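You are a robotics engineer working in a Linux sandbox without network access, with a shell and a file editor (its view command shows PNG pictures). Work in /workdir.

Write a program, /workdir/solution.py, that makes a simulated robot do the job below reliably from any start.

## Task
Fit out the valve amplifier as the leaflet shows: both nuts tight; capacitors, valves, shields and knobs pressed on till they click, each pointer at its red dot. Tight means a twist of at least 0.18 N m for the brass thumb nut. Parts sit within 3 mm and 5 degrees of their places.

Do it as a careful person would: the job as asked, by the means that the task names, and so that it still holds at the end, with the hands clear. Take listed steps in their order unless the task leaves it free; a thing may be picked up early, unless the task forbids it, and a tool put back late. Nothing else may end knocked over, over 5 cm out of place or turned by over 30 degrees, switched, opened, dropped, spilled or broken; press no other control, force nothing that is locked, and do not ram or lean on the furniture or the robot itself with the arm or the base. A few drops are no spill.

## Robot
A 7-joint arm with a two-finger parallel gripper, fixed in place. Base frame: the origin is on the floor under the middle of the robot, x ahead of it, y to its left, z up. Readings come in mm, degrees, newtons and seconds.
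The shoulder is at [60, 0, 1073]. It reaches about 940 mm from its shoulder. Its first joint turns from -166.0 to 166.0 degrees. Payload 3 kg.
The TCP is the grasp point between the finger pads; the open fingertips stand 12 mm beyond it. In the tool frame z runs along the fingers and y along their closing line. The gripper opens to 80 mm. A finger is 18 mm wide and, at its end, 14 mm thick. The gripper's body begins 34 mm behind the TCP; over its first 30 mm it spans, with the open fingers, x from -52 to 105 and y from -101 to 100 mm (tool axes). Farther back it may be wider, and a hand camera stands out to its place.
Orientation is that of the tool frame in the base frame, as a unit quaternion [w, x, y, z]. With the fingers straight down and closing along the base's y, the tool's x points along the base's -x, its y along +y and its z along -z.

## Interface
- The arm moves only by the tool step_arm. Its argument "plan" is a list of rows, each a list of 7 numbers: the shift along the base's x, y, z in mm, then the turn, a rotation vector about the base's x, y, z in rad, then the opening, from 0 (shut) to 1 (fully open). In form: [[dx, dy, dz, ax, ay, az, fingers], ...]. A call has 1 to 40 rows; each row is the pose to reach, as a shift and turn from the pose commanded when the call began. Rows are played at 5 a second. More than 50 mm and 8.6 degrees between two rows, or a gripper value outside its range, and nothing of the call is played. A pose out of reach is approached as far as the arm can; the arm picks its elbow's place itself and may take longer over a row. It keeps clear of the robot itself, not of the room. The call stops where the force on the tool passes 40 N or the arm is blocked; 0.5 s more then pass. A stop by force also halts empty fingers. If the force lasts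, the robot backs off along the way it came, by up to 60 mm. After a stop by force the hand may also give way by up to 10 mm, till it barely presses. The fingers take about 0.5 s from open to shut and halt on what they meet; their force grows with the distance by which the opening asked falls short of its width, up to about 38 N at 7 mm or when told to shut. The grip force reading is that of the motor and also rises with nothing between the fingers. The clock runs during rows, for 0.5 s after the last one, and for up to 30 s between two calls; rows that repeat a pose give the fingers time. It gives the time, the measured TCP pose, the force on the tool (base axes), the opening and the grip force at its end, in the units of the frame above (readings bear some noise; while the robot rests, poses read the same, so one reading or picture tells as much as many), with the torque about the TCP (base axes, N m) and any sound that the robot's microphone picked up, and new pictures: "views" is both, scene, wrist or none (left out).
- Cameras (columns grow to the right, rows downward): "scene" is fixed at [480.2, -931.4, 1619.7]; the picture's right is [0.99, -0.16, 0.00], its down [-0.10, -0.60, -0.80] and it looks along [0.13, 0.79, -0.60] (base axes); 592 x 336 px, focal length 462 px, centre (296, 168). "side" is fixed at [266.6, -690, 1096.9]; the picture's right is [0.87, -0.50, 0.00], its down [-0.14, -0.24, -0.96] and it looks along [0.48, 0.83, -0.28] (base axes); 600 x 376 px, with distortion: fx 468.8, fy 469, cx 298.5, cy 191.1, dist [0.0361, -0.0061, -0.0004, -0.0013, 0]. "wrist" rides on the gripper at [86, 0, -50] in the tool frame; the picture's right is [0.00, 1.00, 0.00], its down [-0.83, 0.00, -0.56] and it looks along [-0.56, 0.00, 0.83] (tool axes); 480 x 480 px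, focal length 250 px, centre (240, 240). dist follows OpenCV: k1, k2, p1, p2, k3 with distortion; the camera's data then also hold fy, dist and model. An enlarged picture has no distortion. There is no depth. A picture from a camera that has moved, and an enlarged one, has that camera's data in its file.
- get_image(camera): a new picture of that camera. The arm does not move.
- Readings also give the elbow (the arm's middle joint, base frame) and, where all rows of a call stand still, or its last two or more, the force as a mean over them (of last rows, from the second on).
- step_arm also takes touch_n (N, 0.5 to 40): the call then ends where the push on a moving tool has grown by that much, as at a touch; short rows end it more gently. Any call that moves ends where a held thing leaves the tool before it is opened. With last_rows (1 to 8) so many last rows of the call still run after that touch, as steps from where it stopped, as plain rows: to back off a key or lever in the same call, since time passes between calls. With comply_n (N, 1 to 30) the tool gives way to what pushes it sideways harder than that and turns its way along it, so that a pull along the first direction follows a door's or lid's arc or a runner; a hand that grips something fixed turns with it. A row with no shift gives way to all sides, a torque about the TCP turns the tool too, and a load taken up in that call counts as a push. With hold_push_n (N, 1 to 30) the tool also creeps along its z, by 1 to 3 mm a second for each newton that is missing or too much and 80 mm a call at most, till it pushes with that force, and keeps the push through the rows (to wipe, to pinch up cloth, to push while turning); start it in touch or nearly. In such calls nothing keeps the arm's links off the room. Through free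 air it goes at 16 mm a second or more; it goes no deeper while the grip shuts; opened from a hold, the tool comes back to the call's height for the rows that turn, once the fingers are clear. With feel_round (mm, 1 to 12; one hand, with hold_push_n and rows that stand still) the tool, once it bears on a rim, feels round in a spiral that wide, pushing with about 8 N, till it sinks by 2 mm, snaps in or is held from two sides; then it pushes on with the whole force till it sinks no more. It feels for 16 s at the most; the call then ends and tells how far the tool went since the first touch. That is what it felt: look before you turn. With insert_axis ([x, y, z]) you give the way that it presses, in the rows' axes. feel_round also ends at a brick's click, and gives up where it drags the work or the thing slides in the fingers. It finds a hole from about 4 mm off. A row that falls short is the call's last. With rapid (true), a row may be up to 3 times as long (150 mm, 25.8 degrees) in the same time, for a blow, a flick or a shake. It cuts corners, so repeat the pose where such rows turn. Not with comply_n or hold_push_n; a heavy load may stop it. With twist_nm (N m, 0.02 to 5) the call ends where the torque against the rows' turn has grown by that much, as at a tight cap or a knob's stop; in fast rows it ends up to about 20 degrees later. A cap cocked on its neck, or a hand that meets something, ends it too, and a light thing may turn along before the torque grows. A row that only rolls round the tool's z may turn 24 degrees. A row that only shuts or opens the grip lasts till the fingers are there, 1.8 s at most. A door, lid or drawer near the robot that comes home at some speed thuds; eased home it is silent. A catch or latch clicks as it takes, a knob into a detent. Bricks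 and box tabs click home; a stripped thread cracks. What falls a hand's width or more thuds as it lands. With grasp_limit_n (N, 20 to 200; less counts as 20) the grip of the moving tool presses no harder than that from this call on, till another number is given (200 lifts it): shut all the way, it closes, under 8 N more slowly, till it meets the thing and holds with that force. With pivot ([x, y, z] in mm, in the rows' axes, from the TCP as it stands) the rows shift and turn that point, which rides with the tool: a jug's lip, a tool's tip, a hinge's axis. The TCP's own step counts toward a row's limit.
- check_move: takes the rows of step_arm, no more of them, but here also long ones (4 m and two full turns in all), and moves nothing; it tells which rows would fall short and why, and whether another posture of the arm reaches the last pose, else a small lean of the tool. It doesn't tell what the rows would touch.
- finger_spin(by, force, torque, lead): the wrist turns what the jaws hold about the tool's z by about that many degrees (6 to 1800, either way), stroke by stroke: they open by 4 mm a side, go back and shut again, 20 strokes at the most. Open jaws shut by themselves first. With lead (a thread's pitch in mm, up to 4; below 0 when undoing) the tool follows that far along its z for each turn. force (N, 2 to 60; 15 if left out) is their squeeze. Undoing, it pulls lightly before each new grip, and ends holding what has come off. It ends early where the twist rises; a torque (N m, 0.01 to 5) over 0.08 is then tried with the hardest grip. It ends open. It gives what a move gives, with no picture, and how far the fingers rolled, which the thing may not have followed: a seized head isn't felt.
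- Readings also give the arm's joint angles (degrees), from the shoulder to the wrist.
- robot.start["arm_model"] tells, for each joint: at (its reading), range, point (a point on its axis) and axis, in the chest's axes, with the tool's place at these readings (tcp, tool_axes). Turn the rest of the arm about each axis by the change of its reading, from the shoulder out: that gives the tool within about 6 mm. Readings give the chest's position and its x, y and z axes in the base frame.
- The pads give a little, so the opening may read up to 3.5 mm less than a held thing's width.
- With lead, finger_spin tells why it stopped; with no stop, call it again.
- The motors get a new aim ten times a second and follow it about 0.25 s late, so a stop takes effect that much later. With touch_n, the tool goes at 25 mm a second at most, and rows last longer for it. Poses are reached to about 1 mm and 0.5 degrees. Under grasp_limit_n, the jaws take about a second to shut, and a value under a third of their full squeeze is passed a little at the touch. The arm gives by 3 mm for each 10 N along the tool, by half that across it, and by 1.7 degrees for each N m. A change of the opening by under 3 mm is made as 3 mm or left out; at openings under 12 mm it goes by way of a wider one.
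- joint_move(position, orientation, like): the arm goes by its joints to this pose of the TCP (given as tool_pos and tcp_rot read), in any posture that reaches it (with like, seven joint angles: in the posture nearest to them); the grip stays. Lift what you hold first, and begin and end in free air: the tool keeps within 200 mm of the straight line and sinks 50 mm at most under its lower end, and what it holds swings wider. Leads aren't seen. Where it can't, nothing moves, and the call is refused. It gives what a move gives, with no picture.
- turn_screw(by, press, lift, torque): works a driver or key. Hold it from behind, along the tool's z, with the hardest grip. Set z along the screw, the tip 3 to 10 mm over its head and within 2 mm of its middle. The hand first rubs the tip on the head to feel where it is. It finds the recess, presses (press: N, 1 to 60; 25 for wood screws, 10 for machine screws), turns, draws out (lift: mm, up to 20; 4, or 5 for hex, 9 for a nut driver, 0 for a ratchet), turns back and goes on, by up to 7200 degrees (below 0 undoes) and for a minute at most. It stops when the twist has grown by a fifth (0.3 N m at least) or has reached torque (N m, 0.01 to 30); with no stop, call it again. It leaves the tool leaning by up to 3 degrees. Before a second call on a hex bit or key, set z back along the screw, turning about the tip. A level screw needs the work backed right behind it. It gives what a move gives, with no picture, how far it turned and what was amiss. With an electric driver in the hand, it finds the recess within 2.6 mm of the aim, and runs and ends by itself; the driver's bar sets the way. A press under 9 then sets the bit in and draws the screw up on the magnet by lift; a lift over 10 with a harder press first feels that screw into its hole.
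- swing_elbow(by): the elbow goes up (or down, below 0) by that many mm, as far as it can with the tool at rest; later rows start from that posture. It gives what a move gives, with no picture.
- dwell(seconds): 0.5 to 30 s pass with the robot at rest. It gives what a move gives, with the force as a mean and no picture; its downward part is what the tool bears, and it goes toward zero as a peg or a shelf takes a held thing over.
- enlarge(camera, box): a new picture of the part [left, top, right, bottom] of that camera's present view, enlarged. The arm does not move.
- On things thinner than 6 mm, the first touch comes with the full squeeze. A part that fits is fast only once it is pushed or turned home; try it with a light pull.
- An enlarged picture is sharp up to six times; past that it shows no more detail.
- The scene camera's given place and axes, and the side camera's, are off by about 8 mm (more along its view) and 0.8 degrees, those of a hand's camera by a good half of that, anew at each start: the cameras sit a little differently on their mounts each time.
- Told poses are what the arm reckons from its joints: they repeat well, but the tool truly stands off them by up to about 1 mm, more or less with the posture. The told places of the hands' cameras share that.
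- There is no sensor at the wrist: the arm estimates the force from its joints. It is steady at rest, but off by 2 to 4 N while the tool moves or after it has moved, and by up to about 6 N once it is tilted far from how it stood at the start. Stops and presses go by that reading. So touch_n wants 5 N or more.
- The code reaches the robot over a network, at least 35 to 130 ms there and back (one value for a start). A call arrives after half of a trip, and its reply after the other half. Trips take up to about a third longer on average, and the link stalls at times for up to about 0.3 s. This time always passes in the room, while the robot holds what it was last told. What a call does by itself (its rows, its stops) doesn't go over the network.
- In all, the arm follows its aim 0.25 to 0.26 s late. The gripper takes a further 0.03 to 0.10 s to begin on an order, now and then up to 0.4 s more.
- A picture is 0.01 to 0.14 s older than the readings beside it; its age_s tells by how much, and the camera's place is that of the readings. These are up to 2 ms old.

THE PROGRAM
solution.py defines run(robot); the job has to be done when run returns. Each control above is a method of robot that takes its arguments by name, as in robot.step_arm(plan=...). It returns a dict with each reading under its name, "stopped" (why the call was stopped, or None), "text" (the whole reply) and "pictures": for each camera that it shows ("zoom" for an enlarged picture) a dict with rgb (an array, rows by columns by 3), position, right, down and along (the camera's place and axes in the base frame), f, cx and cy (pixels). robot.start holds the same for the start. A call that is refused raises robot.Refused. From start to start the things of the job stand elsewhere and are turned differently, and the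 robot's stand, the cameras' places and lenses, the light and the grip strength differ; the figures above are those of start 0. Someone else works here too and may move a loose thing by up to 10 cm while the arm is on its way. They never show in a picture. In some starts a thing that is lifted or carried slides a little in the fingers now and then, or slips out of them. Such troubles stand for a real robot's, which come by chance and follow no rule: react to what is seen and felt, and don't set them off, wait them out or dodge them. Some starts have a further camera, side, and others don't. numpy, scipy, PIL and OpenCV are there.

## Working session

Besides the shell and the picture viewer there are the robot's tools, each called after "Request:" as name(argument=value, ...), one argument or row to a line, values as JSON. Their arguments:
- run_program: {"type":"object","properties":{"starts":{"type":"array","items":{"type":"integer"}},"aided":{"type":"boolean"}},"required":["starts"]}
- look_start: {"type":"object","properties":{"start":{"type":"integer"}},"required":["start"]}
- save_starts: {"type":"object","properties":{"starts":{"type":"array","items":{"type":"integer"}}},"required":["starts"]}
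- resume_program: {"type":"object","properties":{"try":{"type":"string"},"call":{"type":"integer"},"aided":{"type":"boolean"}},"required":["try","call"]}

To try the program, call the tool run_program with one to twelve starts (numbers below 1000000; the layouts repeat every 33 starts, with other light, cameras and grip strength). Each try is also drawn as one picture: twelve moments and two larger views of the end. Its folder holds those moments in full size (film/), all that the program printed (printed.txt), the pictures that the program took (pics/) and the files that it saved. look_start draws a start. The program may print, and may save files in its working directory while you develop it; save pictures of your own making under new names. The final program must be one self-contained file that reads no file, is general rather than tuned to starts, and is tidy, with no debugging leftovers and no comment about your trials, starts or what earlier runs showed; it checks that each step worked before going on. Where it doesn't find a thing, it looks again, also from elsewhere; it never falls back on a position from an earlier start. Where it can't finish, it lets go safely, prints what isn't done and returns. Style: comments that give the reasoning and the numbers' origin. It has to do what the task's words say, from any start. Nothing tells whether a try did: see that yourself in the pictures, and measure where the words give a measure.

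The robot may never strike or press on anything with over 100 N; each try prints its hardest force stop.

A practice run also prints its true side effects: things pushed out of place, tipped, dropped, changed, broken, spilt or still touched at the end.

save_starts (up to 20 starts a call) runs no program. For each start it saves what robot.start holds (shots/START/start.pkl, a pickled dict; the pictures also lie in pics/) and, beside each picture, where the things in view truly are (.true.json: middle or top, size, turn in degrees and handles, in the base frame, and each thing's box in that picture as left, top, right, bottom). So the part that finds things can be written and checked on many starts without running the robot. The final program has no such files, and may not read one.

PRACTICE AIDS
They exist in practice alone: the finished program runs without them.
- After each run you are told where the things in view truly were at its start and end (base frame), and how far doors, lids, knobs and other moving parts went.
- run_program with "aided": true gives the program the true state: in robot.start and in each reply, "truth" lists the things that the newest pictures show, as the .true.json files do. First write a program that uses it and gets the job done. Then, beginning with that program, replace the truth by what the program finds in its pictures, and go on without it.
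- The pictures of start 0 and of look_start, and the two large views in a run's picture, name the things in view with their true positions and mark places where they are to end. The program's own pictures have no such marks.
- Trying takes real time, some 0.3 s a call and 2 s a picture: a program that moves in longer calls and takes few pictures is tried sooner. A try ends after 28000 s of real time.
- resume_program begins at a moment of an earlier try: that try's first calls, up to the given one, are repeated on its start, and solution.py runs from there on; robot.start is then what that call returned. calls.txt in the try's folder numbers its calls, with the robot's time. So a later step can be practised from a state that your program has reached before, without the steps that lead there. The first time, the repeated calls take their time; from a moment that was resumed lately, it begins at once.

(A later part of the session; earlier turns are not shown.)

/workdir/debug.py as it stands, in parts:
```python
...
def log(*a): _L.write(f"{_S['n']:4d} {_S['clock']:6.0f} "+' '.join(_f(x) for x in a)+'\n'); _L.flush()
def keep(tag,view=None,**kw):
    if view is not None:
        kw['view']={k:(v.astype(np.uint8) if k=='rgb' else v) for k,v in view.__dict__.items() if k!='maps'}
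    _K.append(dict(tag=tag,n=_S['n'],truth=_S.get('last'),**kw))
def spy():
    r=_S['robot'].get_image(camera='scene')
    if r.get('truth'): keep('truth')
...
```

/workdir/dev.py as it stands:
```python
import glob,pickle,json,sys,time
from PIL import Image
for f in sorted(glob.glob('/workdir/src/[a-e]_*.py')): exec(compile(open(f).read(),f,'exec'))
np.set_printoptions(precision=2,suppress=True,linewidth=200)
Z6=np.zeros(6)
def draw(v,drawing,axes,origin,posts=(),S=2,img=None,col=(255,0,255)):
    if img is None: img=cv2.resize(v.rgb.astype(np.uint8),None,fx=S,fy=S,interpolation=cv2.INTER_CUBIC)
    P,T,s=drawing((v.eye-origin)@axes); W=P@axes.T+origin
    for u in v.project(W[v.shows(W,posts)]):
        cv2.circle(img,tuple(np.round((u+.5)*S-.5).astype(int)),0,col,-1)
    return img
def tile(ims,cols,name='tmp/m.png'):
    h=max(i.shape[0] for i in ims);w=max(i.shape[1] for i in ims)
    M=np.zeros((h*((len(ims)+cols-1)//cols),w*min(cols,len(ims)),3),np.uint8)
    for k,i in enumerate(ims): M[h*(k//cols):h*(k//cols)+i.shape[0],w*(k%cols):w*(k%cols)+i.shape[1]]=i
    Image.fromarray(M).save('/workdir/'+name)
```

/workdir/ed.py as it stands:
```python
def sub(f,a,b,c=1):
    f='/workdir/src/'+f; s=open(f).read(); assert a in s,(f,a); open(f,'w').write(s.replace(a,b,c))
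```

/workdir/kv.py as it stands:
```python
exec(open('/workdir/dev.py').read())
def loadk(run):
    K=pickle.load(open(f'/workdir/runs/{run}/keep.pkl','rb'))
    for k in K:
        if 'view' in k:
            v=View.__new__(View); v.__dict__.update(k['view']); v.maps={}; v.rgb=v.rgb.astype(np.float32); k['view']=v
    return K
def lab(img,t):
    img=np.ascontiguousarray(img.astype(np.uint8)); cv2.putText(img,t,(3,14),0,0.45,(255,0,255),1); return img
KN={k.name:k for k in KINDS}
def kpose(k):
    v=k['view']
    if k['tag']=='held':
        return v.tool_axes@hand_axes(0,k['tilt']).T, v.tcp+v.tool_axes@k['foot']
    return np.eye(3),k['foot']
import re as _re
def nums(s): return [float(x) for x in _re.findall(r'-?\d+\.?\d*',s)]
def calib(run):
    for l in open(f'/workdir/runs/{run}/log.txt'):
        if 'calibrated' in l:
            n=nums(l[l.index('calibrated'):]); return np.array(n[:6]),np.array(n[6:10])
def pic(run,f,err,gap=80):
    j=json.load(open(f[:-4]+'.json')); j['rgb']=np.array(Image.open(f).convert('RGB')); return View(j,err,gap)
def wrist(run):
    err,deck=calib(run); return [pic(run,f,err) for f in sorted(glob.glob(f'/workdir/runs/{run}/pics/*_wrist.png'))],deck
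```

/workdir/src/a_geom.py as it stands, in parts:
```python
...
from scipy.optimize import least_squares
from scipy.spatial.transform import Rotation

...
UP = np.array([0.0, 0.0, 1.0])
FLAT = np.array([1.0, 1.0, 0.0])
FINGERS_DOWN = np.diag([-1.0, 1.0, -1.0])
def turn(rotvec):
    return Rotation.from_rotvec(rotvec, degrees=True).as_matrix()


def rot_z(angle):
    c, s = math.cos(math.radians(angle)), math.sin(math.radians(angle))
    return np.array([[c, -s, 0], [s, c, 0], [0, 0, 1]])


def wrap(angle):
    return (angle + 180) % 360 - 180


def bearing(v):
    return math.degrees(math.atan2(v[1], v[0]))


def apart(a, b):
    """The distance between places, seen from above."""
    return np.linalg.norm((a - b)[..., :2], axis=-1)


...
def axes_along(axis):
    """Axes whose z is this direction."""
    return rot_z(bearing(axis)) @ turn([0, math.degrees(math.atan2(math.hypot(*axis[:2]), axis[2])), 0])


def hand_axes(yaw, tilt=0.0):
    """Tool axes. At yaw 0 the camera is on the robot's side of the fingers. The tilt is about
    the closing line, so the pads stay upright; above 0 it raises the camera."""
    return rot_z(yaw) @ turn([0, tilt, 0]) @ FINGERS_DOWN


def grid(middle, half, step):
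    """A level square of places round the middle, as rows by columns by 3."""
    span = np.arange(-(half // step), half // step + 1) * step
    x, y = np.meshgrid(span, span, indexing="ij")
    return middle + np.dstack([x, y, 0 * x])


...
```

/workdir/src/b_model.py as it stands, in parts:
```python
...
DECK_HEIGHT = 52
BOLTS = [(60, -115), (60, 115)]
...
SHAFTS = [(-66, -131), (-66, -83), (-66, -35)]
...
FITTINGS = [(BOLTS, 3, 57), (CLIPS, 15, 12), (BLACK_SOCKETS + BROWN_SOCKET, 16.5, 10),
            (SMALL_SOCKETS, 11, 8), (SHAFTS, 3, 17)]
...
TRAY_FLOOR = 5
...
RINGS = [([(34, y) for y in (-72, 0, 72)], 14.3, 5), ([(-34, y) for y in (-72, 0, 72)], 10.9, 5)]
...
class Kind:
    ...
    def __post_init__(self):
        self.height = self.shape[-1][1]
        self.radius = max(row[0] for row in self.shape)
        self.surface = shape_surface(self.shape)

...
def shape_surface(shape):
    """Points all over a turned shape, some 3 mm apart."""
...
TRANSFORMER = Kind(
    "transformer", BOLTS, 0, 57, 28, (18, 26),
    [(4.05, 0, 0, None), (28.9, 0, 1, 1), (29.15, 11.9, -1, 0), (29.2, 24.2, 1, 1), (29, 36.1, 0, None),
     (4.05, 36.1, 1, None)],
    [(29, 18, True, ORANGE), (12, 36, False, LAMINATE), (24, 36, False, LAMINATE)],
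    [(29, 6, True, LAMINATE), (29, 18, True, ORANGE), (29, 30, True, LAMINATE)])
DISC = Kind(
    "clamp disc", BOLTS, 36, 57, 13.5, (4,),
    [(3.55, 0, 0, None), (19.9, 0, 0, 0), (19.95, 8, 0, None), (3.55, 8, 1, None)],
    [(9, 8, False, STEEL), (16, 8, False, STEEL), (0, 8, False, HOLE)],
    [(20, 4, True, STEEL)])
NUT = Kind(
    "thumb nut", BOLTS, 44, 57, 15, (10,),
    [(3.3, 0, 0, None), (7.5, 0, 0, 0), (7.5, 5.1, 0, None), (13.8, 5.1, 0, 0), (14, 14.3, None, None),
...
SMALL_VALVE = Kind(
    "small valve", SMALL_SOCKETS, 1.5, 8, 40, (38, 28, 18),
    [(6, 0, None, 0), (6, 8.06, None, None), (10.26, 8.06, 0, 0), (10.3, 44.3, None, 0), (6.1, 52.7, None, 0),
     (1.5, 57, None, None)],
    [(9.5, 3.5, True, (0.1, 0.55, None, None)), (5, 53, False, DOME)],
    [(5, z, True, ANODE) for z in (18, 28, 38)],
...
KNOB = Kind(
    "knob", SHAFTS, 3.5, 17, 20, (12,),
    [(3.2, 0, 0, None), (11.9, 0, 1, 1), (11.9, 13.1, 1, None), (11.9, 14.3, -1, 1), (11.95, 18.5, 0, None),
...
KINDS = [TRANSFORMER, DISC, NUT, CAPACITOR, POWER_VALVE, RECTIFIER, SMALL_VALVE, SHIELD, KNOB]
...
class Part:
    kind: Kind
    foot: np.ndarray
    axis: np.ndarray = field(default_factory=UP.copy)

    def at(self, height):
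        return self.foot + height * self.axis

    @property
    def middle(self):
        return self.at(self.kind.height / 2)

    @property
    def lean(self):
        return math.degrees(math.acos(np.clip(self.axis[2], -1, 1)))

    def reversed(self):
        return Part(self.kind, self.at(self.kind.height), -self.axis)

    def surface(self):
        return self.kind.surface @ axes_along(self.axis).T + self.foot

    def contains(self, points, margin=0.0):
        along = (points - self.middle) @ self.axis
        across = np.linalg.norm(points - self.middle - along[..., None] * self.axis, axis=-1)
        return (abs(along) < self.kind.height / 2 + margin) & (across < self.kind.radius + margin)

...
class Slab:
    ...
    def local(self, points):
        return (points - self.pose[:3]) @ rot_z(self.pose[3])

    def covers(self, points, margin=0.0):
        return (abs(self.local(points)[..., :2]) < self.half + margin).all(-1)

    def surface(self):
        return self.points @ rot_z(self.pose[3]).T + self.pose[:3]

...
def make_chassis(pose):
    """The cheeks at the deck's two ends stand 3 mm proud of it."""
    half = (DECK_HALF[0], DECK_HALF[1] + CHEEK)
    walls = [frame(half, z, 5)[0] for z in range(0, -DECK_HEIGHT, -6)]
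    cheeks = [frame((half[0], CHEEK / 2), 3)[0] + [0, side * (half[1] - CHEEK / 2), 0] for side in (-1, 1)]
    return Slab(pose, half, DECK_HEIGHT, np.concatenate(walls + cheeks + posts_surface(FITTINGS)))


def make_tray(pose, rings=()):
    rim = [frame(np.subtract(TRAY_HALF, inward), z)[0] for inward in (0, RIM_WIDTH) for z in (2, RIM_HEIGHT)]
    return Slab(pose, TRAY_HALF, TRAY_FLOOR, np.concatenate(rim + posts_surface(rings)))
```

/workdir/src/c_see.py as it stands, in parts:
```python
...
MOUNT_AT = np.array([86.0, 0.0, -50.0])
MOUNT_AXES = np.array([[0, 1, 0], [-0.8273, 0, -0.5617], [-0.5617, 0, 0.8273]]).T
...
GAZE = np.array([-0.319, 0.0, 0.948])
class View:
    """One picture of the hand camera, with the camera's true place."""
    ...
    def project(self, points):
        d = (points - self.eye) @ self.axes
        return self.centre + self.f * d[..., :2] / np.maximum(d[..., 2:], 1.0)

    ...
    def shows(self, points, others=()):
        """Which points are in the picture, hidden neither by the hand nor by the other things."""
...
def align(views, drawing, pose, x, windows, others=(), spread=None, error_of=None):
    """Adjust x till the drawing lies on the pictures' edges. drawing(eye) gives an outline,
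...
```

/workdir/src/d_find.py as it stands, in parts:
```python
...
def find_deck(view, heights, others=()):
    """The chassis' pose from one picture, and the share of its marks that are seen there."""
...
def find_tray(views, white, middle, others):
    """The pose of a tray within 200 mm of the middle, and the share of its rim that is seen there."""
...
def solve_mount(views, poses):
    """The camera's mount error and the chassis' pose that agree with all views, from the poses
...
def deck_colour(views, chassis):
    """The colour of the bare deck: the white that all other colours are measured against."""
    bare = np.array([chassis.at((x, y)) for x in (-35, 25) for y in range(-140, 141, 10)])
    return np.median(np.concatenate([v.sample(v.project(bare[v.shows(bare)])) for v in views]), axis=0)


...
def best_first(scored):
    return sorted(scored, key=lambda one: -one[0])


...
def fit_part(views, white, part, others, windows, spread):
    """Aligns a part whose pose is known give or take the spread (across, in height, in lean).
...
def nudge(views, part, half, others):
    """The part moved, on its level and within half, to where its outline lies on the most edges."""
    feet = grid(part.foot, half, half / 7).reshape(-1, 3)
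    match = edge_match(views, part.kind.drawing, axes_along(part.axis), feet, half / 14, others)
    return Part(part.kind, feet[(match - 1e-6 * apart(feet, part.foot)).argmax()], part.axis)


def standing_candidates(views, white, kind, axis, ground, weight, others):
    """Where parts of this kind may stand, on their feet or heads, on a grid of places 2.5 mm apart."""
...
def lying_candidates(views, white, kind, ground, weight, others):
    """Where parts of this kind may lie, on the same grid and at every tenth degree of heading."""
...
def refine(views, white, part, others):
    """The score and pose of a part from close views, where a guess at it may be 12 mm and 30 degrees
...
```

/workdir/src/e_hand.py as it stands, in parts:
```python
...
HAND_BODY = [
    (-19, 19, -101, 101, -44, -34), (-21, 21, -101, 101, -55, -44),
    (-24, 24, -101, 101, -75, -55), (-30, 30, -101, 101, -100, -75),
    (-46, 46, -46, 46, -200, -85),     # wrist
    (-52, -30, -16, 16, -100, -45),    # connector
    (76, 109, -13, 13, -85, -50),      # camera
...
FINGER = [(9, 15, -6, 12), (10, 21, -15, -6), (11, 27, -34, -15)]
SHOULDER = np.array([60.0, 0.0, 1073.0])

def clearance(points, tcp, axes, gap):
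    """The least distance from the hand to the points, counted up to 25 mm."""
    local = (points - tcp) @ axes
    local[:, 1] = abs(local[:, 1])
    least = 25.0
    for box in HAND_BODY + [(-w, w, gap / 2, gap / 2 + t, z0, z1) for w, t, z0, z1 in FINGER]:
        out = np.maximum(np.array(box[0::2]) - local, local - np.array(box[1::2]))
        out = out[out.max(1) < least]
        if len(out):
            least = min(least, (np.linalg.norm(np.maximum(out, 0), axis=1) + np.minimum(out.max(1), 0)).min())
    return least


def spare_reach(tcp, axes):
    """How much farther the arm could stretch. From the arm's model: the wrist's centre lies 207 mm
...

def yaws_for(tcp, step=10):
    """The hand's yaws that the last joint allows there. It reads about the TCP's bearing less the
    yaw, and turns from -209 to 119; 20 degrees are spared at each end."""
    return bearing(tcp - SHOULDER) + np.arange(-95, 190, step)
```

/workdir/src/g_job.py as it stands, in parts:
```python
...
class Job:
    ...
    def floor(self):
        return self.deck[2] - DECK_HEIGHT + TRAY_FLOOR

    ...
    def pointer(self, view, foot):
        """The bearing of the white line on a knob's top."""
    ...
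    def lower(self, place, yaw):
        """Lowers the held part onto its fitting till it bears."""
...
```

```bash
cd /workdir; python3 - <<'E'
from ed import sub
sub('b_model.py','"thumb nut", BOLTS, 44, 57, 15, (10,),','"thumb nut", BOLTS, 44, 57, 15, (13, 8),')
sub('b_model.py','"knob", SHAFTS, 3.5, 17, 20, (12,),','"knob", SHAFTS, 3.5, 17, 20, (15, 8),')
sub('b_model.py','"transformer", BOLTS, 0, 57, 28, (18, 26),','"transformer", BOLTS, 0, 57, 28, (18, 24),')
sub('b_model.py','''    def reversed(self):''','''    @property
    def upright(self):
        return self.lean < 1

    def reversed(self):''')
sub('b_model.py','''    def contains(self''','''    def corners(self, margin):
        """Those of a box round the part."""
        r = self.kind.radius + margin
        box = itertools.product((-r, r), (-r, r), (-margin / 2, self.kind.height + margin / 2))
        return np.array(list(box)) @ axes_along(self.axis).T + self.foot

    def contains(self''')
sub('b_model.py','''    @property
    def middle(self):''','''    @classmethod
    def round(cls, kind, middle, axis):
        return cls(kind, middle - kind.height / 2 * axis, axis)

    @property
    def middle(self):''')
sub('e_hand.py','''def clearance(points, tcp, axes, gap):''','''def hand_boxes(gap):
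    """The boxes of the body and of the finger on the tool's +y side; the hand is symmetric."""
    return HAND_BODY + [(-w, w, gap / 2, gap / 2 + t, z0, z1) for w, t, z0, z1 in FINGER]


def hand_corners(tcp, axes, gap):
    """Corners of the hand's boxes; those of the body, whose sizes are less sure, 3 mm lower."""
    corners = np.array([corner for box in hand_boxes(gap)
                        for corner in itertools.product(box[:2], box[2:4], box[4:])])
    corners = np.r_[corners, corners * [1, -1, 1]]
    return tcp + corners @ axes.T - 3 * (corners[:, 2:] <= -34) * UP


def clearance(points, tcp, axes, gap):''')
sub('e_hand.py','for box in HAND_BODY + [(-w, w, gap / 2, gap / 2 + t, z0, z1) for w, t, z0, z1 in FINGER]:','for box in hand_boxes(gap):')
s=open('src/e_hand.py').read()
s=s[:s.index('def yaws_for')]+'''def yaw_range(tcp):
    """The hand's yaws that the last joint allows there. It reads about the TCP's bearing less the
    yaw, and turns from -209 to 119; 24 degrees are spared at each end."""
    return bearing(tcp - SHOULDER) + np.array([-95, 185])


def yaws_for(tcp, step=10, along=None):
    """Those yaws in steps, or the one among them, if any, that has the same heading as along."""
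    least, most = yaw_range(tcp)
    if along is None:
        return np.arange(least, most + 1, step)
    yaw = least + (along - least) % 360
    return [yaw] if yaw <= most else []
'''
s=s.replace('''def yaw_range(tcp):
    """The hand's yaws that the last joint allows there. It reads about the TCP's bearing less the
    yaw, and turns from -209 to 119; 24 degrees are spared at each end."""
    return bearing(tcp - SHOULDER) + np.array([-95, 185])


def yaws_for(tcp, step=10, along=None):
    """Those yaws in steps, or the one among them, if any, that has the same heading as along."""
    least, most = yaw_range(tcp)
''','''def yaws_for(tcp, step=10, along=None):
    """The hand's yaws that the last joint allows there, or the one, if any, that heads along the
    given one. That joint reads about the TCP's bearing less the yaw, and turns from -209 to 119;
    24 degrees are spared at each end."""
    least, most = bearing(tcp - SHOULDER) + np.array([-95, 185])
''')
open('src/e_hand.py','w').write(s)
E
cat > src/f_arm.py <<'E'


class Trouble(Exception):
    """A step didn't go as meant."""


class Arm:
    """Moves the hand between poses given as TCP, yaw and tilt, and takes its pictures.

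    The TCP's reading is noisier than the told place of the camera and stands a millimetre or so off
    it. So all places are in the camera's terms, and the pose that the arm aims at is reckoned from
    the last picture and the rows since; only after a stop is it taken from the reading."""

    def __init__(self, robot):
        self.robot = robot
        self.mount_error = np.zeros(6)
        self.offsets = []
        self.clicked = False
        self.note(robot.start)
        self.opening = self.gap

    def note(self, reply, aim=None):
        self.reply = reply
        self.gap, self.push = reply["finger_gap"], reply["wrist_force"][2]
        # A push fit snaps as it goes home and pops as it comes off.
        for line in re.findall(r"heard:.*", reply["text"]):
            for sound in re.findall(r"snap|click|pop", line):
                self.clicked = sound != "pop"
        if "wrist" in reply.get("pictures", {}):
            self.picture = reply["pictures"]["wrist"]
            self.view = View(self.picture, self.mount_error, self.gap)
            self.offsets.append(reply["tool_pos"] - self.view.tcp)
            aim = self.view.tcp, self.view.tool_axes
        self.tcp = reply["tool_pos"] - np.median(self.offsets or [np.zeros(3)], axis=0)
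        w, x, y, z = reply["tcp_rot"]
        self.read_axes = Rotation.from_quat([x, y, z, w]).as_matrix()
        self.set_aim(*(aim if aim and not reply.get("stopped") else (self.tcp, self.read_axes)))
        return reply

    def set_aim(self, tcp, axes):
        self.aim, self.axes = tcp, axes
        # The last joint tells which of the yaws 360 degrees apart the hand is at.
        about = bearing(tcp - SHOULDER) - self.reply["joint angles"][6]
        self.yaw = about + wrap(bearing(axes[:, 1]) - 90 - about)
        self.lean = Rotation.from_matrix(rot_z(-self.yaw) @ axes @ FINGERS_DOWN).as_rotvec(degrees=True)

    def play(self, poses, **options):
        plan = [[*(tcp - self.aim).tolist(), *Rotation.from_matrix(axes @ self.axes.T).as_rotvec().tolist(),
                 float(min(self.opening / 80, 1))] for tcp, axes in poses]
        return self.note(self.robot.step_arm(plan=plan, **options), poses[-1])["stopped"]

    def move(self, *stations, pace=40, swing=8, rest=2, views=None, **options):
        """Through the stations (TCP, or TCP, yaw and tilt), at up to pace mm and swing degrees a row.
        Each leg eases in and out, so that the lagging arm doesn't cut the corners. Returns why the
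        move was stopped, if it was."""
        at, yaw, lean = self.aim, self.yaw, self.lean
        poses = []
        for station in stations:
            to, to_yaw, to_lean = station, yaw, lean
            if isinstance(station, tuple):
                to, to_yaw, to_lean = station[0], station[1], np.array([0, station[2], 0])
            angle = abs(to_yaw - yaw) + np.linalg.norm(to_lean - lean)
            n = math.ceil(max(np.linalg.norm(to - at) / pace, angle / swing))
            shares = np.cumsum([0.3, 0.7, *[1] * (n - 2), 0.7, 0.3, 0]) / n if n > 1 else [1, 1]
            poses += [(at + t * (to - at), rot_z(yaw + t * (to_yaw - yaw)) @ turn(lean + t * (to_lean - lean))
                       @ FINGERS_DOWN) for t in shares]
            at, yaw, lean = to, to_yaw, to_lean
        poses += poses[-1:] * rest
        while poses:
            now, poses = poses[:40], poses[40:]
            if views and not poses:
                options["views"] = views
            stopped = self.play(now, **options)
            if stopped:
                return stopped
        return None

    def travel(self, *stations, **options):
        """A move through free air, where a stop or falling short is a trouble."""
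        stopped = self.move(*stations, **options)
        if stopped:
            raise Trouble(f"the arm was stopped on its way ({stopped.split(';')[0]})")
        goal = stations[-1][0] if isinstance(stations[-1], tuple) else stations[-1]
        if np.linalg.norm(goal - self.tcp) > 4 or np.trace(self.axes.T @ self.read_axes) < 2.995:
            self.set_aim(self.tcp, self.read_axes)
            raise Trouble("the arm fell short of its aim")

    def grip(self, opening, **options):
        self.opening = opening
        self.play([(self.aim, self.axes)] * 3, **options)

    def press(self, force, **options):
        """Pushes straight down with that force, and takes the push off again. The arm gives 0.3 mm
        a newton, so it aims that much deeper than it stands. Returns where it got to."""
        stopped = self.play([(self.aim, self.axes)] * 8, hold_push_n=force, insert_axis=[0, 0, -1], **options)
        deepest = self.tcp
        if not stopped:
            self.set_aim(deepest - 0.3 * self.push * UP, self.read_axes)
            self.move(deepest - 0.5 * UP, rest=0)
        return deepest

    def spin(self, **options):
        reply = self.note(self.robot.finger_spin(**options))
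        self.opening = self.gap
        return reply

    def zoom(self, points):
        """An enlarged picture of the square round these points."""
        right, down, along = (self.axes @ MOUNT_AXES).T
        told = dict(self.picture, position=self.aim + self.axes @ MOUNT_AT, right=right, down=down, along=along)
        uv = View(told, self.mount_error, self.gap).project(points)
        half = int(np.clip(np.ptp(uv, axis=0).max() / 2 + 4, 40, 240))
        u, v = np.clip((uv.min(0) + uv.max(0)) / 2, half, 480 - half).astype(int).tolist()
        reply = self.robot.enlarge(camera="wrist", box=[u - half, v - half, u + half, v + half])
        view = View(reply["pictures"]["zoom"], self.mount_error, self.gap)
        self.set_aim(view.tcp, view.tool_axes)
        return view
E
cat > src/g_scene.py <<'E'


# ---------------------------------------------------------------------------------------------
# What is known to be where, and how the hand can get at it.
# ---------------------------------------------------------------------------------------------

@dataclass
class Hold:
    """A part in the fingers: its foot in tool axes, and the hand's tilt at which it stands upright."""
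    kind: Kind
    foot: np.ndarray
    tilt: float

    @classmethod
    def of(cls, part, tcp, yaw, tilt):
        axis = part.axis @ rot_z(yaw)
        return cls(part.kind, (part.foot - tcp) @ hand_axes(yaw, tilt),
                   wrap(tilt - math.degrees(math.atan2(axis[0], axis[2]))))

    def part(self, tcp, axes):
        return Part(self.kind, tcp + axes @ self.foot, axes @ hand_axes(0, self.tilt)[2])

    def upright_at(self, foot, yaw):
        """The hand's pose that has the part upright with its foot there."""
        return foot - hand_axes(yaw, self.tilt) @ self.foot, yaw, self.tilt


def jaws_for(kind):
    """The opening with which the fingers go round a part: 6 mm to spare on each side."""
    return 2 * kind.radius + 12


class Scene:
    def __init__(self):
        self.chassis = None
        self.trays = []
        self.loose = []
        self.fitted = []
        self.hold = None

    @property
    def bench(self):
        return self.chassis.pose[2] - DECK_HEIGHT

    def seated(self, kind, place):
        return Part(kind, self.chassis.at(place, kind.seat))

    def parts(self, but=None):
        return [part for part in self.loose if part is not but] + [self.seated(*one) for one in self.fitted]

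    def screens(self, but=None):
        """What can hide a thing from the camera."""
        return [self.chassis] + self.parts(but)

    def missing(self, kind):
        known = self.parts() + [self.hold] * bool(self.hold)
        return len(kind.places) - sum(part.kind is kind for part in known)

    def ground(self, points, but=None):
        """The points let down onto the bench, a tray's floor, the deck or a wide part's top."""
        z = np.full(points.shape[:-1], self.bench)
        for slab in self.trays + [self.chassis]:
            z = np.where(slab.covers(points), slab.pose[2], z)
        for part in self.parts(but):
            if part.kind in (TRANSFORMER, DISC) and part.upright:
                top = part.at(part.kind.height)
                z = np.where(apart(points, top) < part.kind.radius, np.maximum(z, top[2]), z)
        return points * FLAT + z[..., None] * UP

    def obstacles(self, near, but=None, within=150):
        points = np.concatenate([thing.surface() for thing in self.trays + self.screens(but)])
        return points[(apart(points, near) < within) & (points[:, 2] > near[2] - 45)]

    def headroom(self, tcp, axes, gap, but=None):
        corners = hand_corners(tcp, axes, gap)
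        return (corners - self.ground(corners, but))[:, 2].min()

    def safe_height(self, tilts):
        """The TCP's height at which the hand, at these tilts, and what it holds pass 15 mm over
        everything. A part that is lost may stand anywhere, so the tallest there can be counts."""
        lost = [self.chassis.pose[2] + kind.height for kind in KINDS if self.missing(kind) > 0]
        top = max([self.chassis.pose[2] + FITTINGS[0][2]] + lost + [p.surface()[:, 2].max() for p in self.parts()])
        below = [hand_corners(np.zeros(3), hand_axes(0, tilt), 0) for tilt in tilts]
        if self.hold:
            below += [self.hold.part(np.zeros(3), hand_axes(0, tilt)).surface() for tilt in tilts]
        return top + 15 - np.concatenate(below)[:, 2].min()

    # ----- taking a part that stands, and fitting it -----

    @staticmethod
    def best_yaw(points, tcp, tilt, gap, yaws):
        """The best of the hand's yaws at this tilt, as (merit, room, yaw): room counts up to 12 mm,
        and a yaw near the last joint's middle a little."""
        best = (-99.0, -99.0, 0.0)
        for yaw in yaws:
            axes = hand_axes(yaw, tilt)
            if spare_reach(tcp, axes) > 0:
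                room = clearance(points, tcp, axes, gap)
                best = max(best, (min(room, 12) - abs(yaw - bearing(tcp - SHOULDER)) / 60, room, yaw))
        return best

    def seat_yaw(self, kind, place, tilt):
        """The best yaw at the seat. What lies under the part is not in the hand's way."""
        seat = self.chassis.at(place, kind.seat)
        tcp = seat + kind.grip * UP
        points = self.obstacles(tcp)
        points = points[(apart(points, seat) > kind.radius + 1) & (points[:, 2] > seat[2] + 1)]
        return self.best_yaw(points, tcp, tilt, jaws_for(kind) - 4, yaws_for(tcp))

    def plan_fitting(self, part, place, pointer=None):
        """The least room that the hand has at the part or at its seat, and its yaw and tilt for
        taking the part. The hand stays upright where it can."""
        kind = part.kind
        tcp = part.at(kind.grip)
        points = self.obstacles(tcp, part)
        points = points[(apart(points, tcp) > kind.radius + 1) & (points[:, 2] > part.foot[2] + 1)]
        best = (-999.0, -99.0, 0.0, 0.0)
        # Beside the lowest parts, tilted fingers would meet the floor.
        for tilt in (0, -5, 5, -10, 10, -15, 15, -20, 20, -25, 25) if kind.grip > 15 else (0,):
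            if best[0] > 12 - 0.3 * abs(tilt):
                break
            merit_there, room_there, yaw = self.seat_yaw(kind, place, tilt)
            # A knob has to be taken with the hand at the right angle to its pointer.
            along = None if pointer is None else yaw + pointer - self.chassis.pose[3]
            merit, room, yaw = self.best_yaw(points, tcp, tilt, jaws_for(kind), yaws_for(tcp, along=along))
            best = max(best, (min(merit, merit_there) - 0.3 * abs(tilt), min(room, room_there), yaw, tilt))
        return best[1:]

    # ----- taking a part however it lies, and setting it down in a tray -----

    def grasps(self, part):
        """The hand's poses that can take the part, the best first. The closing line is level and
        square to the part's axis, so that tilting the hand swings the part toward the upright."""
        kind, gap, found = part.kind, jaws_for(part.kind), []
        points, own = self.obstacles(part.middle, part, 230), part.surface()
        if abs(part.axis[2]) > 0.998:
            yaws = yaws_for(part.middle, 20)
        else:
            yaws = [yaw for back in (0, 180) for yaw in yaws_for(part.middle, along=bearing(part.axis) + back)]
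        for yaw, tilt, waist in itertools.product(yaws, range(-30, 53, 4), kind.waists):
            axes = hand_axes(yaw, tilt)
            # The pads still cover the part's axis with the TCP up to 9 mm over it.
            for rise in (0, 2, 4, 6, 9):
                tcp = part.at(waist) + rise * UP
                if self.headroom(tcp, axes, gap, part) > 1:
                    room = clearance(points, tcp, axes, gap)
                    if room > 0 and spare_reach(tcp, axes) > 0 and clearance(own, tcp, axes, gap) > 2:
                        found.append((min(room, 6) - abs(tilt) / 20 - rise / 4, (tcp, yaw, tilt)))
                    break
        return [pose for _, pose in best_first(found)]

    def free_spots(self, but):
        """The freest spots on the trays' floors, each with the free radius round it."""
        found = []
        for tray in self.trays:
            spots = grid(tray.pose[:3], 150, 10).reshape(-1, 3)
            spots = spots[tray.covers(spots, -25)]
            free = cKDTree(self.obstacles(tray.pose[:3], but, 300)[:, :2]).query(spots[:, :2])[0]
            found += zip(free, spots)
        best = []
        for free, spot in best_first(found):
            if len(best) < 8 and all(apart(spot, other) > 45 for _, other in best):
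                best.append((free, spot))
        return best

    def plan_setting_down(self, hold, lean, spots, but=None):
        """The hand's pose that sets the held part down on one of the spots at that lean, or None."""
        kind, tilt, gap = hold.kind, wrap(hold.tilt + lean), jaws_for(hold.kind)
        if not -48 <= tilt <= 52:
            return None
        posed = hold.part(np.zeros(3), hand_axes(0, tilt))
        height = -posed.surface()[:, 2].min()
        needed = 1 - hand_corners(np.zeros(3), hand_axes(0, tilt), gap)[:, 2].min()
        # A squat part may be let fall the last few mm, a slender one would topple.
        if needed > height + (5 if kind.squat or abs(lean) > 45 else 0):
            return None
        found = []
        for free, spot in spots:
            if free > apart(posed.surface(), posed.middle).max() + 8:
                points = self.obstacles(spot + height * UP, but, 230)
                # A part that is laid down heads away from the robot: so it is easiest to stand up.
                for off in range(-60, 61, 20) if lean >= -45 else (180, 160, 140, -90):
                    yaw = bearing(spot - SHOULDER) + off
                    tcp = spot - rot_z(yaw) @ posed.middle * FLAT + max(height, needed) * UP
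                    axes = hand_axes(yaw, tilt)
                    room = min(clearance(points, tcp, axes, gap), 10)
                    if room > 3 and spare_reach(tcp, axes) > 5 and self.headroom(tcp, axes, gap, but) > 0.9:
                        found.append((room + free / 20 - abs(off) / 60, (tcp, yaw, tilt)))
        return best_first(found)[0][1] if found else None

    def plan_shift(self, part):
        """A grasp and a pose for setting down that stand the part up on a free spot. Where no grasp
        allows that, it is laid there, to be stood up in a second go. None if it can't be taken."""
        grasps, spots = self.grasps(part), self.free_spots(part)
        # A squat part that is let go at a slight lean falls onto its foot.
        for lean in (0, *(6, 12) * part.kind.squat, 90, -90, 100):
            for grasp in grasps:
                pose = self.plan_setting_down(Hold.of(part, *grasp), lean, spots, part)
                if pose:
                    return grasp, pose
        return None
E
cat > src/h_look.py <<'E'


# ---------------------------------------------------------------------------------------------
# Looking about
# ---------------------------------------------------------------------------------------------

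# Where the trays stand, roughly, in the chassis' frame: the valves' tray and the other.
TRAY_SIDES = [(-10, 320), (-10, -320)]


class Lookout:
    """Takes the hand over the scene and keeps what is known of it up to date."""

    def __init__(self, arm, scene):
        self.arm, self.scene = arm, scene
        self.white = None
        self.ghosts = []

    def go_over(self, tcp, yaw, tilt, **options):
        """Up, across and down to the TCP."""
        arm = self.arm
        z = max(self.scene.safe_height(np.linspace(arm.lean[1], tilt, 5)), min(arm.aim[2], tcp[2]))
        stations = [(tcp * FLAT + max(z, tcp[2]) * UP, yaw, tilt)]
        if arm.aim[2] < z - 3:
            stations.insert(0, arm.aim * FLAT + z * UP)
        if tcp[2] < z - 1:
            stations.append(tcp)
        arm.travel(*stations, **options)

    def aim_at(self, point, yaw, tilt, distance, **options):
        """Puts the point in the middle of the camera's gaze, or as near to that as the arm reaches.
        The yaw counts from the point's bearing."""
        yaw += bearing(point - SHOULDER)
        axes = hand_axes(yaw, tilt)
        tcp = point - axes @ (distance * GAZE + MOUNT_AT)
        if self.scene.chassis:
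            tcp += axes @ GAZE * max(0, self.scene.safe_height([tilt]) - tcp[2]) / (axes @ GAZE)[2]
        while spare_reach(tcp, axes) < 10:
            tcp += 0.01 * (SHOULDER - tcp) * FLAT
        if self.scene.chassis:
            self.go_over(tcp, yaw, tilt, **options)
        else:
            self.arm.travel((tcp, yaw, tilt), **options)

    def view_of(self, *aim):
        self.aim_at(*aim, views="wrist")
        return self.arm.view

    # ----- the chassis and the trays -----

    def find_chassis(self):
        """Looks down on the bench from high up, at one place after another."""
        scene = self.scene
        heights = [scene.chassis.pose[2]] if scene.chassis else range(700, 900, 15)
        for x, y in ((660, 100), (620, -200), (620, 380), (480, 100), (760, 100)):
            view = self.view_of(np.array([x, y, SHOULDER[2] - 280]), 0, 0, 430)
            pose, share = find_deck(view, heights, [scene.hold.part(view.tcp, view.tool_axes)] if scene.hold else [])
            log('chassis', pose, share)
            if share > 0.55:
                scene.chassis = make_chassis(pose)
                return
        raise Trouble("the chassis is not to be seen")

    def calibrate(self):
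        """The camera sits some mm off its told place. Views of the deck with the hand turned
        and tilted in several ways tell that error, since the deck stays where it is."""
        scene = self.scene
        for _ in range(3):
            self.find_chassis()
            middle = scene.chassis.pose[:3]
            views = [self.view_of(middle, *aim) for aim in
                     ((0, 0, 240), (-75, 20, 250), (0, -20, 230), (85, 20, 250), (160, 0, 240), (160, 20, 210))]
            error, pose, share = solve_mount(views, [find_deck(view, [middle[2]])[0] for view in views])
            log('calibrated', error, pose, share)
            if share > 0.8:
                self.arm.mount_error, scene.chassis = error, make_chassis(pose)
                self.white = deck_colour(views, scene.chassis)
                return
        raise Trouble("the views of the chassis don't agree")

    def track_chassis(self, view):
        """Brings the chassis' place up to date. Returns whether it is about where it was."""
        scene = self.scene
        before, others = scene.chassis.pose, scene.parts() + [scene.hold.part(view.tcp, view.tool_axes)]
        pose, share = align([view], deck_drawing, level_pose, before, (4, 2, 1, 1), others, [3, 3, 0.3, 1])
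        log('deck', pose - before, share)
        if share < 0.55:
            self.find_chassis()
            return False
        scene.chassis = make_chassis(pose)
        return apart(pose, before) < 4

    def track_tray(self, views, middle):
        """Finds the tray near that middle, anew if it is known. Returns it, or None."""
        scene = self.scene
        pose, share = find_tray(views, self.white, middle * FLAT + (scene.bench + TRAY_FLOOR) * UP, scene.screens())
        log('tray', pose, share)
        if share < 0.45:
            return None
        for tray in scene.trays:
            if tray.covers(pose[:3]):
                tray.pose = pose
                return tray
        scene.trays.append(make_tray(pose, RINGS * bool(scene.chassis.local(pose[:3])[1] > 0)))
        return scene.trays[-1]

    # ----- the parts -----

    def candidates(self, views, kind, ground, weight, fallen):
        """Guesses at parts of this kind that aren't known yet, with their scores, the best first."""
        known, screens = self.scene.parts(), self.scene.screens()
        weight = weight.astype(float)
        for part in known:
            weight[part.contains(ground + 8 * UP, 4)] = 0
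        scored = []
        for axis in [UP] + [-UP] * bool(fallen and kind.headlong):
            for guess in standing_candidates(views, self.white, kind, axis, ground, weight, screens):
                scored.append(fit_part(views, self.white, guess, screens, (3, 1.5, 1), (5, 1, 0.01)))
        if fallen:
            for guess in lying_candidates(views, self.white, kind, ground, weight, screens):
                scored.append(fit_part(views, self.white, guess, screens, (4, 2, 1), (4, 4, 10)))
        found = []
        for score, part in best_first((share * tint, part) for part, share, tint in scored):
            if not any(other.contains(part.middle, 2) for other in known + [p for _, p in found]):
                found.append((score, part))
        return found

    def take_stock(self):
        """Finds the trays and the parts that stand in them."""
        scene = self.scene
        for side, yaws in zip(TRAY_SIDES, ((60, -30), (20, -60))):
            middle = scene.chassis.at(side, TRAY_FLOOR - DECK_HEIGHT)
            views = [self.view_of(middle, yaw, 0, 360) for yaw in yaws]
            tray = self.track_tray(views, middle)
            if tray is None:
                continue
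            ground = grid(tray.pose[:3], 190, 2.5)
            for kind in self.wanted():
                for score, part in self.candidates(views, kind, ground, tray.covers(ground, -kind.radius), False):
                    # Wood grain and shadows score under a third, parts more.
                    if score > 0.36 and scene.missing(kind) > 0:
                        scene.loose.append(Part(kind, part.foot * FLAT + tray.pose[2] * UP))
                        log('found', kind.name, part.foot, score)

    def wanted(self):
        """The small valve is the least distinct, so it is sought among what the others leave."""
        return [kind for kind in sorted(KINDS, key=lambda kind: kind is SMALL_VALVE) if self.scene.missing(kind) > 0]

    def inspect(self, guess, kinds):
        """The part of one of these kinds that is about at the guess, from close views; or None."""
        scene, arm = self.scene, self.arm
        # Views from both ends of a lying part tell best which way round it is.
        along = (bearing(guess.axis) - bearing(guess.middle - SHOULDER) + 90) % 180 - 90 if guess.lean % 180 > 20 else 0
        views = []
        for yaw, tilt in ((along, -20), (along + 90, 0), (min(along + 180, 180) if along < 45 else -90, -20)):
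            self.aim_at(guess.middle, yaw, tilt, 200)
            views.append(arm.zoom(guess.corners(16)))
        score, part = best_first(refine(views, self.white, Part.round(kind, guess.middle, guess.axis), scene.screens())
                                 for kind in kinds)[0]
        log('inspected', guess.kind.name, guess.middle, guess.lean, '->', part.kind.name, part.middle, part.lean, bearing(part.axis), score)
        for view in views: keep('inspect', view=view, kind=part.kind.name, foot=part.foot, axis=part.axis, guess=(guess.kind.name, guess.foot, guess.axis), others=[(p.kind.name, p.foot, p.axis) for p in scene.parts()])
        # A wrong pose of a part scores up to 0.42, the right one from 0.59.
        if score < 0.48 or any(other.contains(part.middle) for other in scene.parts()):
            self.ghosts.append(guess)
            return None
        return self.settled(part)

    def settled(self, part):
        """A part that nearly stands, stands; and on the ground, if it nearly does."""
        if part.kind in (TRANSFORMER, DISC) and part.lean > 90:
            part = part.reversed()
        if abs(part.axis[2]) > math.cos(math.radians(5)):
            part = Part.round(part.kind, part.middle, np.sign(part.axis[2]) * UP)
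            over = part.middle[2] - part.kind.height / 2 - self.scene.ground(part.middle)[2]
            part.foot = part.foot - over * (abs(over) < 2) * UP
        return part

    def survey(self, middle, guesses=()):
        """Pictures of all round the middle: what is known to be there is checked, and what is
        missing is sought, first at the guesses."""
        scene = self.scene
        middle = scene.ground(middle)
        views = [self.view_of(middle, yaw, 0, 330) for yaw in (-70, 30, 130)]
        spy()
        for view in views: keep('survey', view=view, middle=middle)
        for tray in list(scene.trays):
            if tray.covers(middle, 20):
                self.track_tray(views, tray.pose[:3])
        guesses = [(1.0, guess) for guess in guesses]
        for part in list(scene.loose):
            screens = scene.screens(part)
            if apart(part.middle, middle) < 200 and any(v.shows(part.middle[None], screens)[0] for v in views):
                seen, share, tint = fit_part(views, self.white, part, screens, (3, 1.5, 1), (5, 1, 0.01))
                log('known', part.kind.name, part.foot, apart(seen.foot, part.foot), share, tint)
                if share * tint < 0.33 or apart(seen.foot, part.foot) > 3:
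                    scene.loose.remove(part)
                    guesses.append((share * tint, part))
        ground = scene.ground(grid(middle, 170, 2.5))
        weight = np.ones(ground.shape[:2])
        for places, radius, _ in FITTINGS[1:]:
            for place in places:
                weight[apart(ground, scene.chassis.at(place)) < radius / 2] = 0
        for kind in self.wanted():
            found = self.candidates(views, kind, ground, weight, True)[:scene.missing(kind) + 2]
            log('candidates', kind.name, [(round(s, 2), p.middle.round(), round(p.lean)) for s, p in found])
            guesses += found
        for score, guess in best_first(guesses):
            ghost = any(g.kind is guess.kind and apart(g.middle, guess.middle) < 8 and g.axis @ guess.axis > 0.9
                        for g in self.ghosts)
            if (score > 0.12 and scene.missing(guess.kind) > 0 and not ghost
                    and not any(part.contains(guess.middle) for part in scene.parts())):
                # Parts of about one size may be taken for one another from afar.
                part = self.inspect(guess, [k for k in self.wanted() if abs(k.height - guess.kind.height) < 13])
                scene.loose += [part] * bool(part)

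    def search(self, kind, near, guesses=()):
        """Surveys round that place, then the trays, the deck and the bench about them, the nearest
        first, till all parts of this kind are found."""
        scene = self.scene
        self.ghosts = []
        spots = [scene.chassis.at((x, y)) for x in (-130, 90) for y in (-480, -240, 0, 240, 480)]
        spots = [scene.chassis.at(side) for side in TRAY_SIDES + [(0, 0)]] + spots
        for spot in [near] + sorted(spots, key=lambda spot: apart(spot, near)):
            self.survey(spot, guesses)
            guesses = ()
            if scene.missing(kind) <= 0:
                return
        raise Trouble(f"a {kind.name} is not to be found")

    def close_look(self, part):
        """Brings a standing part's place up to date from an enlarged picture, which it returns."""
        view, screens = self.arm.zoom(part.corners(10)), self.scene.screens(part)
        guess = nudge([view], part, 8, screens)
        seen, share, tint = fit_part([view], self.white, guess, screens, (2, 1, 0.6), (3, 0.05, 0.01))
        log('close', part.kind.name, seen.foot, seen.foot - part.foot, share, tint)
        keep('close', kind=part.kind.name, view=view, foot=seen.foot)
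        # A glint can bleach the colours, but then the outline is there in full.
        if share * tint < 0.25 and share < 0.85:
            raise Trouble(f"the {part.kind.name} is not where it was")
        part.foot = seen.foot
        return view

    def seat_look(self, kind, place):
        """An enlarged picture of a part on its fitting, and the part as seen there, or None."""
        part = self.scene.seated(kind, place)
        view = self.arm.zoom(part.corners(8))
        seen, share, tint = fit_part([view], self.white, part, self.scene.parts(), (4, 2, 1, 0.6), (0.4, 3, 0.01))
        log('seat', kind.name, seen.foot - part.foot, share, tint)
        keep('seat', kind=kind.name, view=view, foot=seen.foot)
        return view, seen if share > 0.6 else None
E
python3 - <<'E'
import sys; sys.path.insert(0,'/workdir')
from ed import sub
sub('a_geom.py','from scipy.spatial.transform','from scipy.spatial import cKDTree\nfrom scipy.spatial.transform')
sub('b_model.py','''        self.surface = shape_surface(self.shape)''','''        self.squat = self.height < 2 * self.radius
        self.surface = shape_surface(self.shape)''')
E
cat > tmp/k1.py <<'E'
exec(open('/workdir/kv.py').read())
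ims=[]
for run in('017_start2','017_start5','017_start10'):
    for k in loadk(run):
        if k.get('kind')=='knob' and k['tag'] in('close','seat') and len(ims)<12: ims.append(lab(cv2.resize(k['view'].rgb,(300,300)),k['tag']))
tile(ims,4)
E
sed -i 's/\[a-e\]_/[a-e]_/' dev.py; python3 tmp/k1.py
```

```text
(no output)
```

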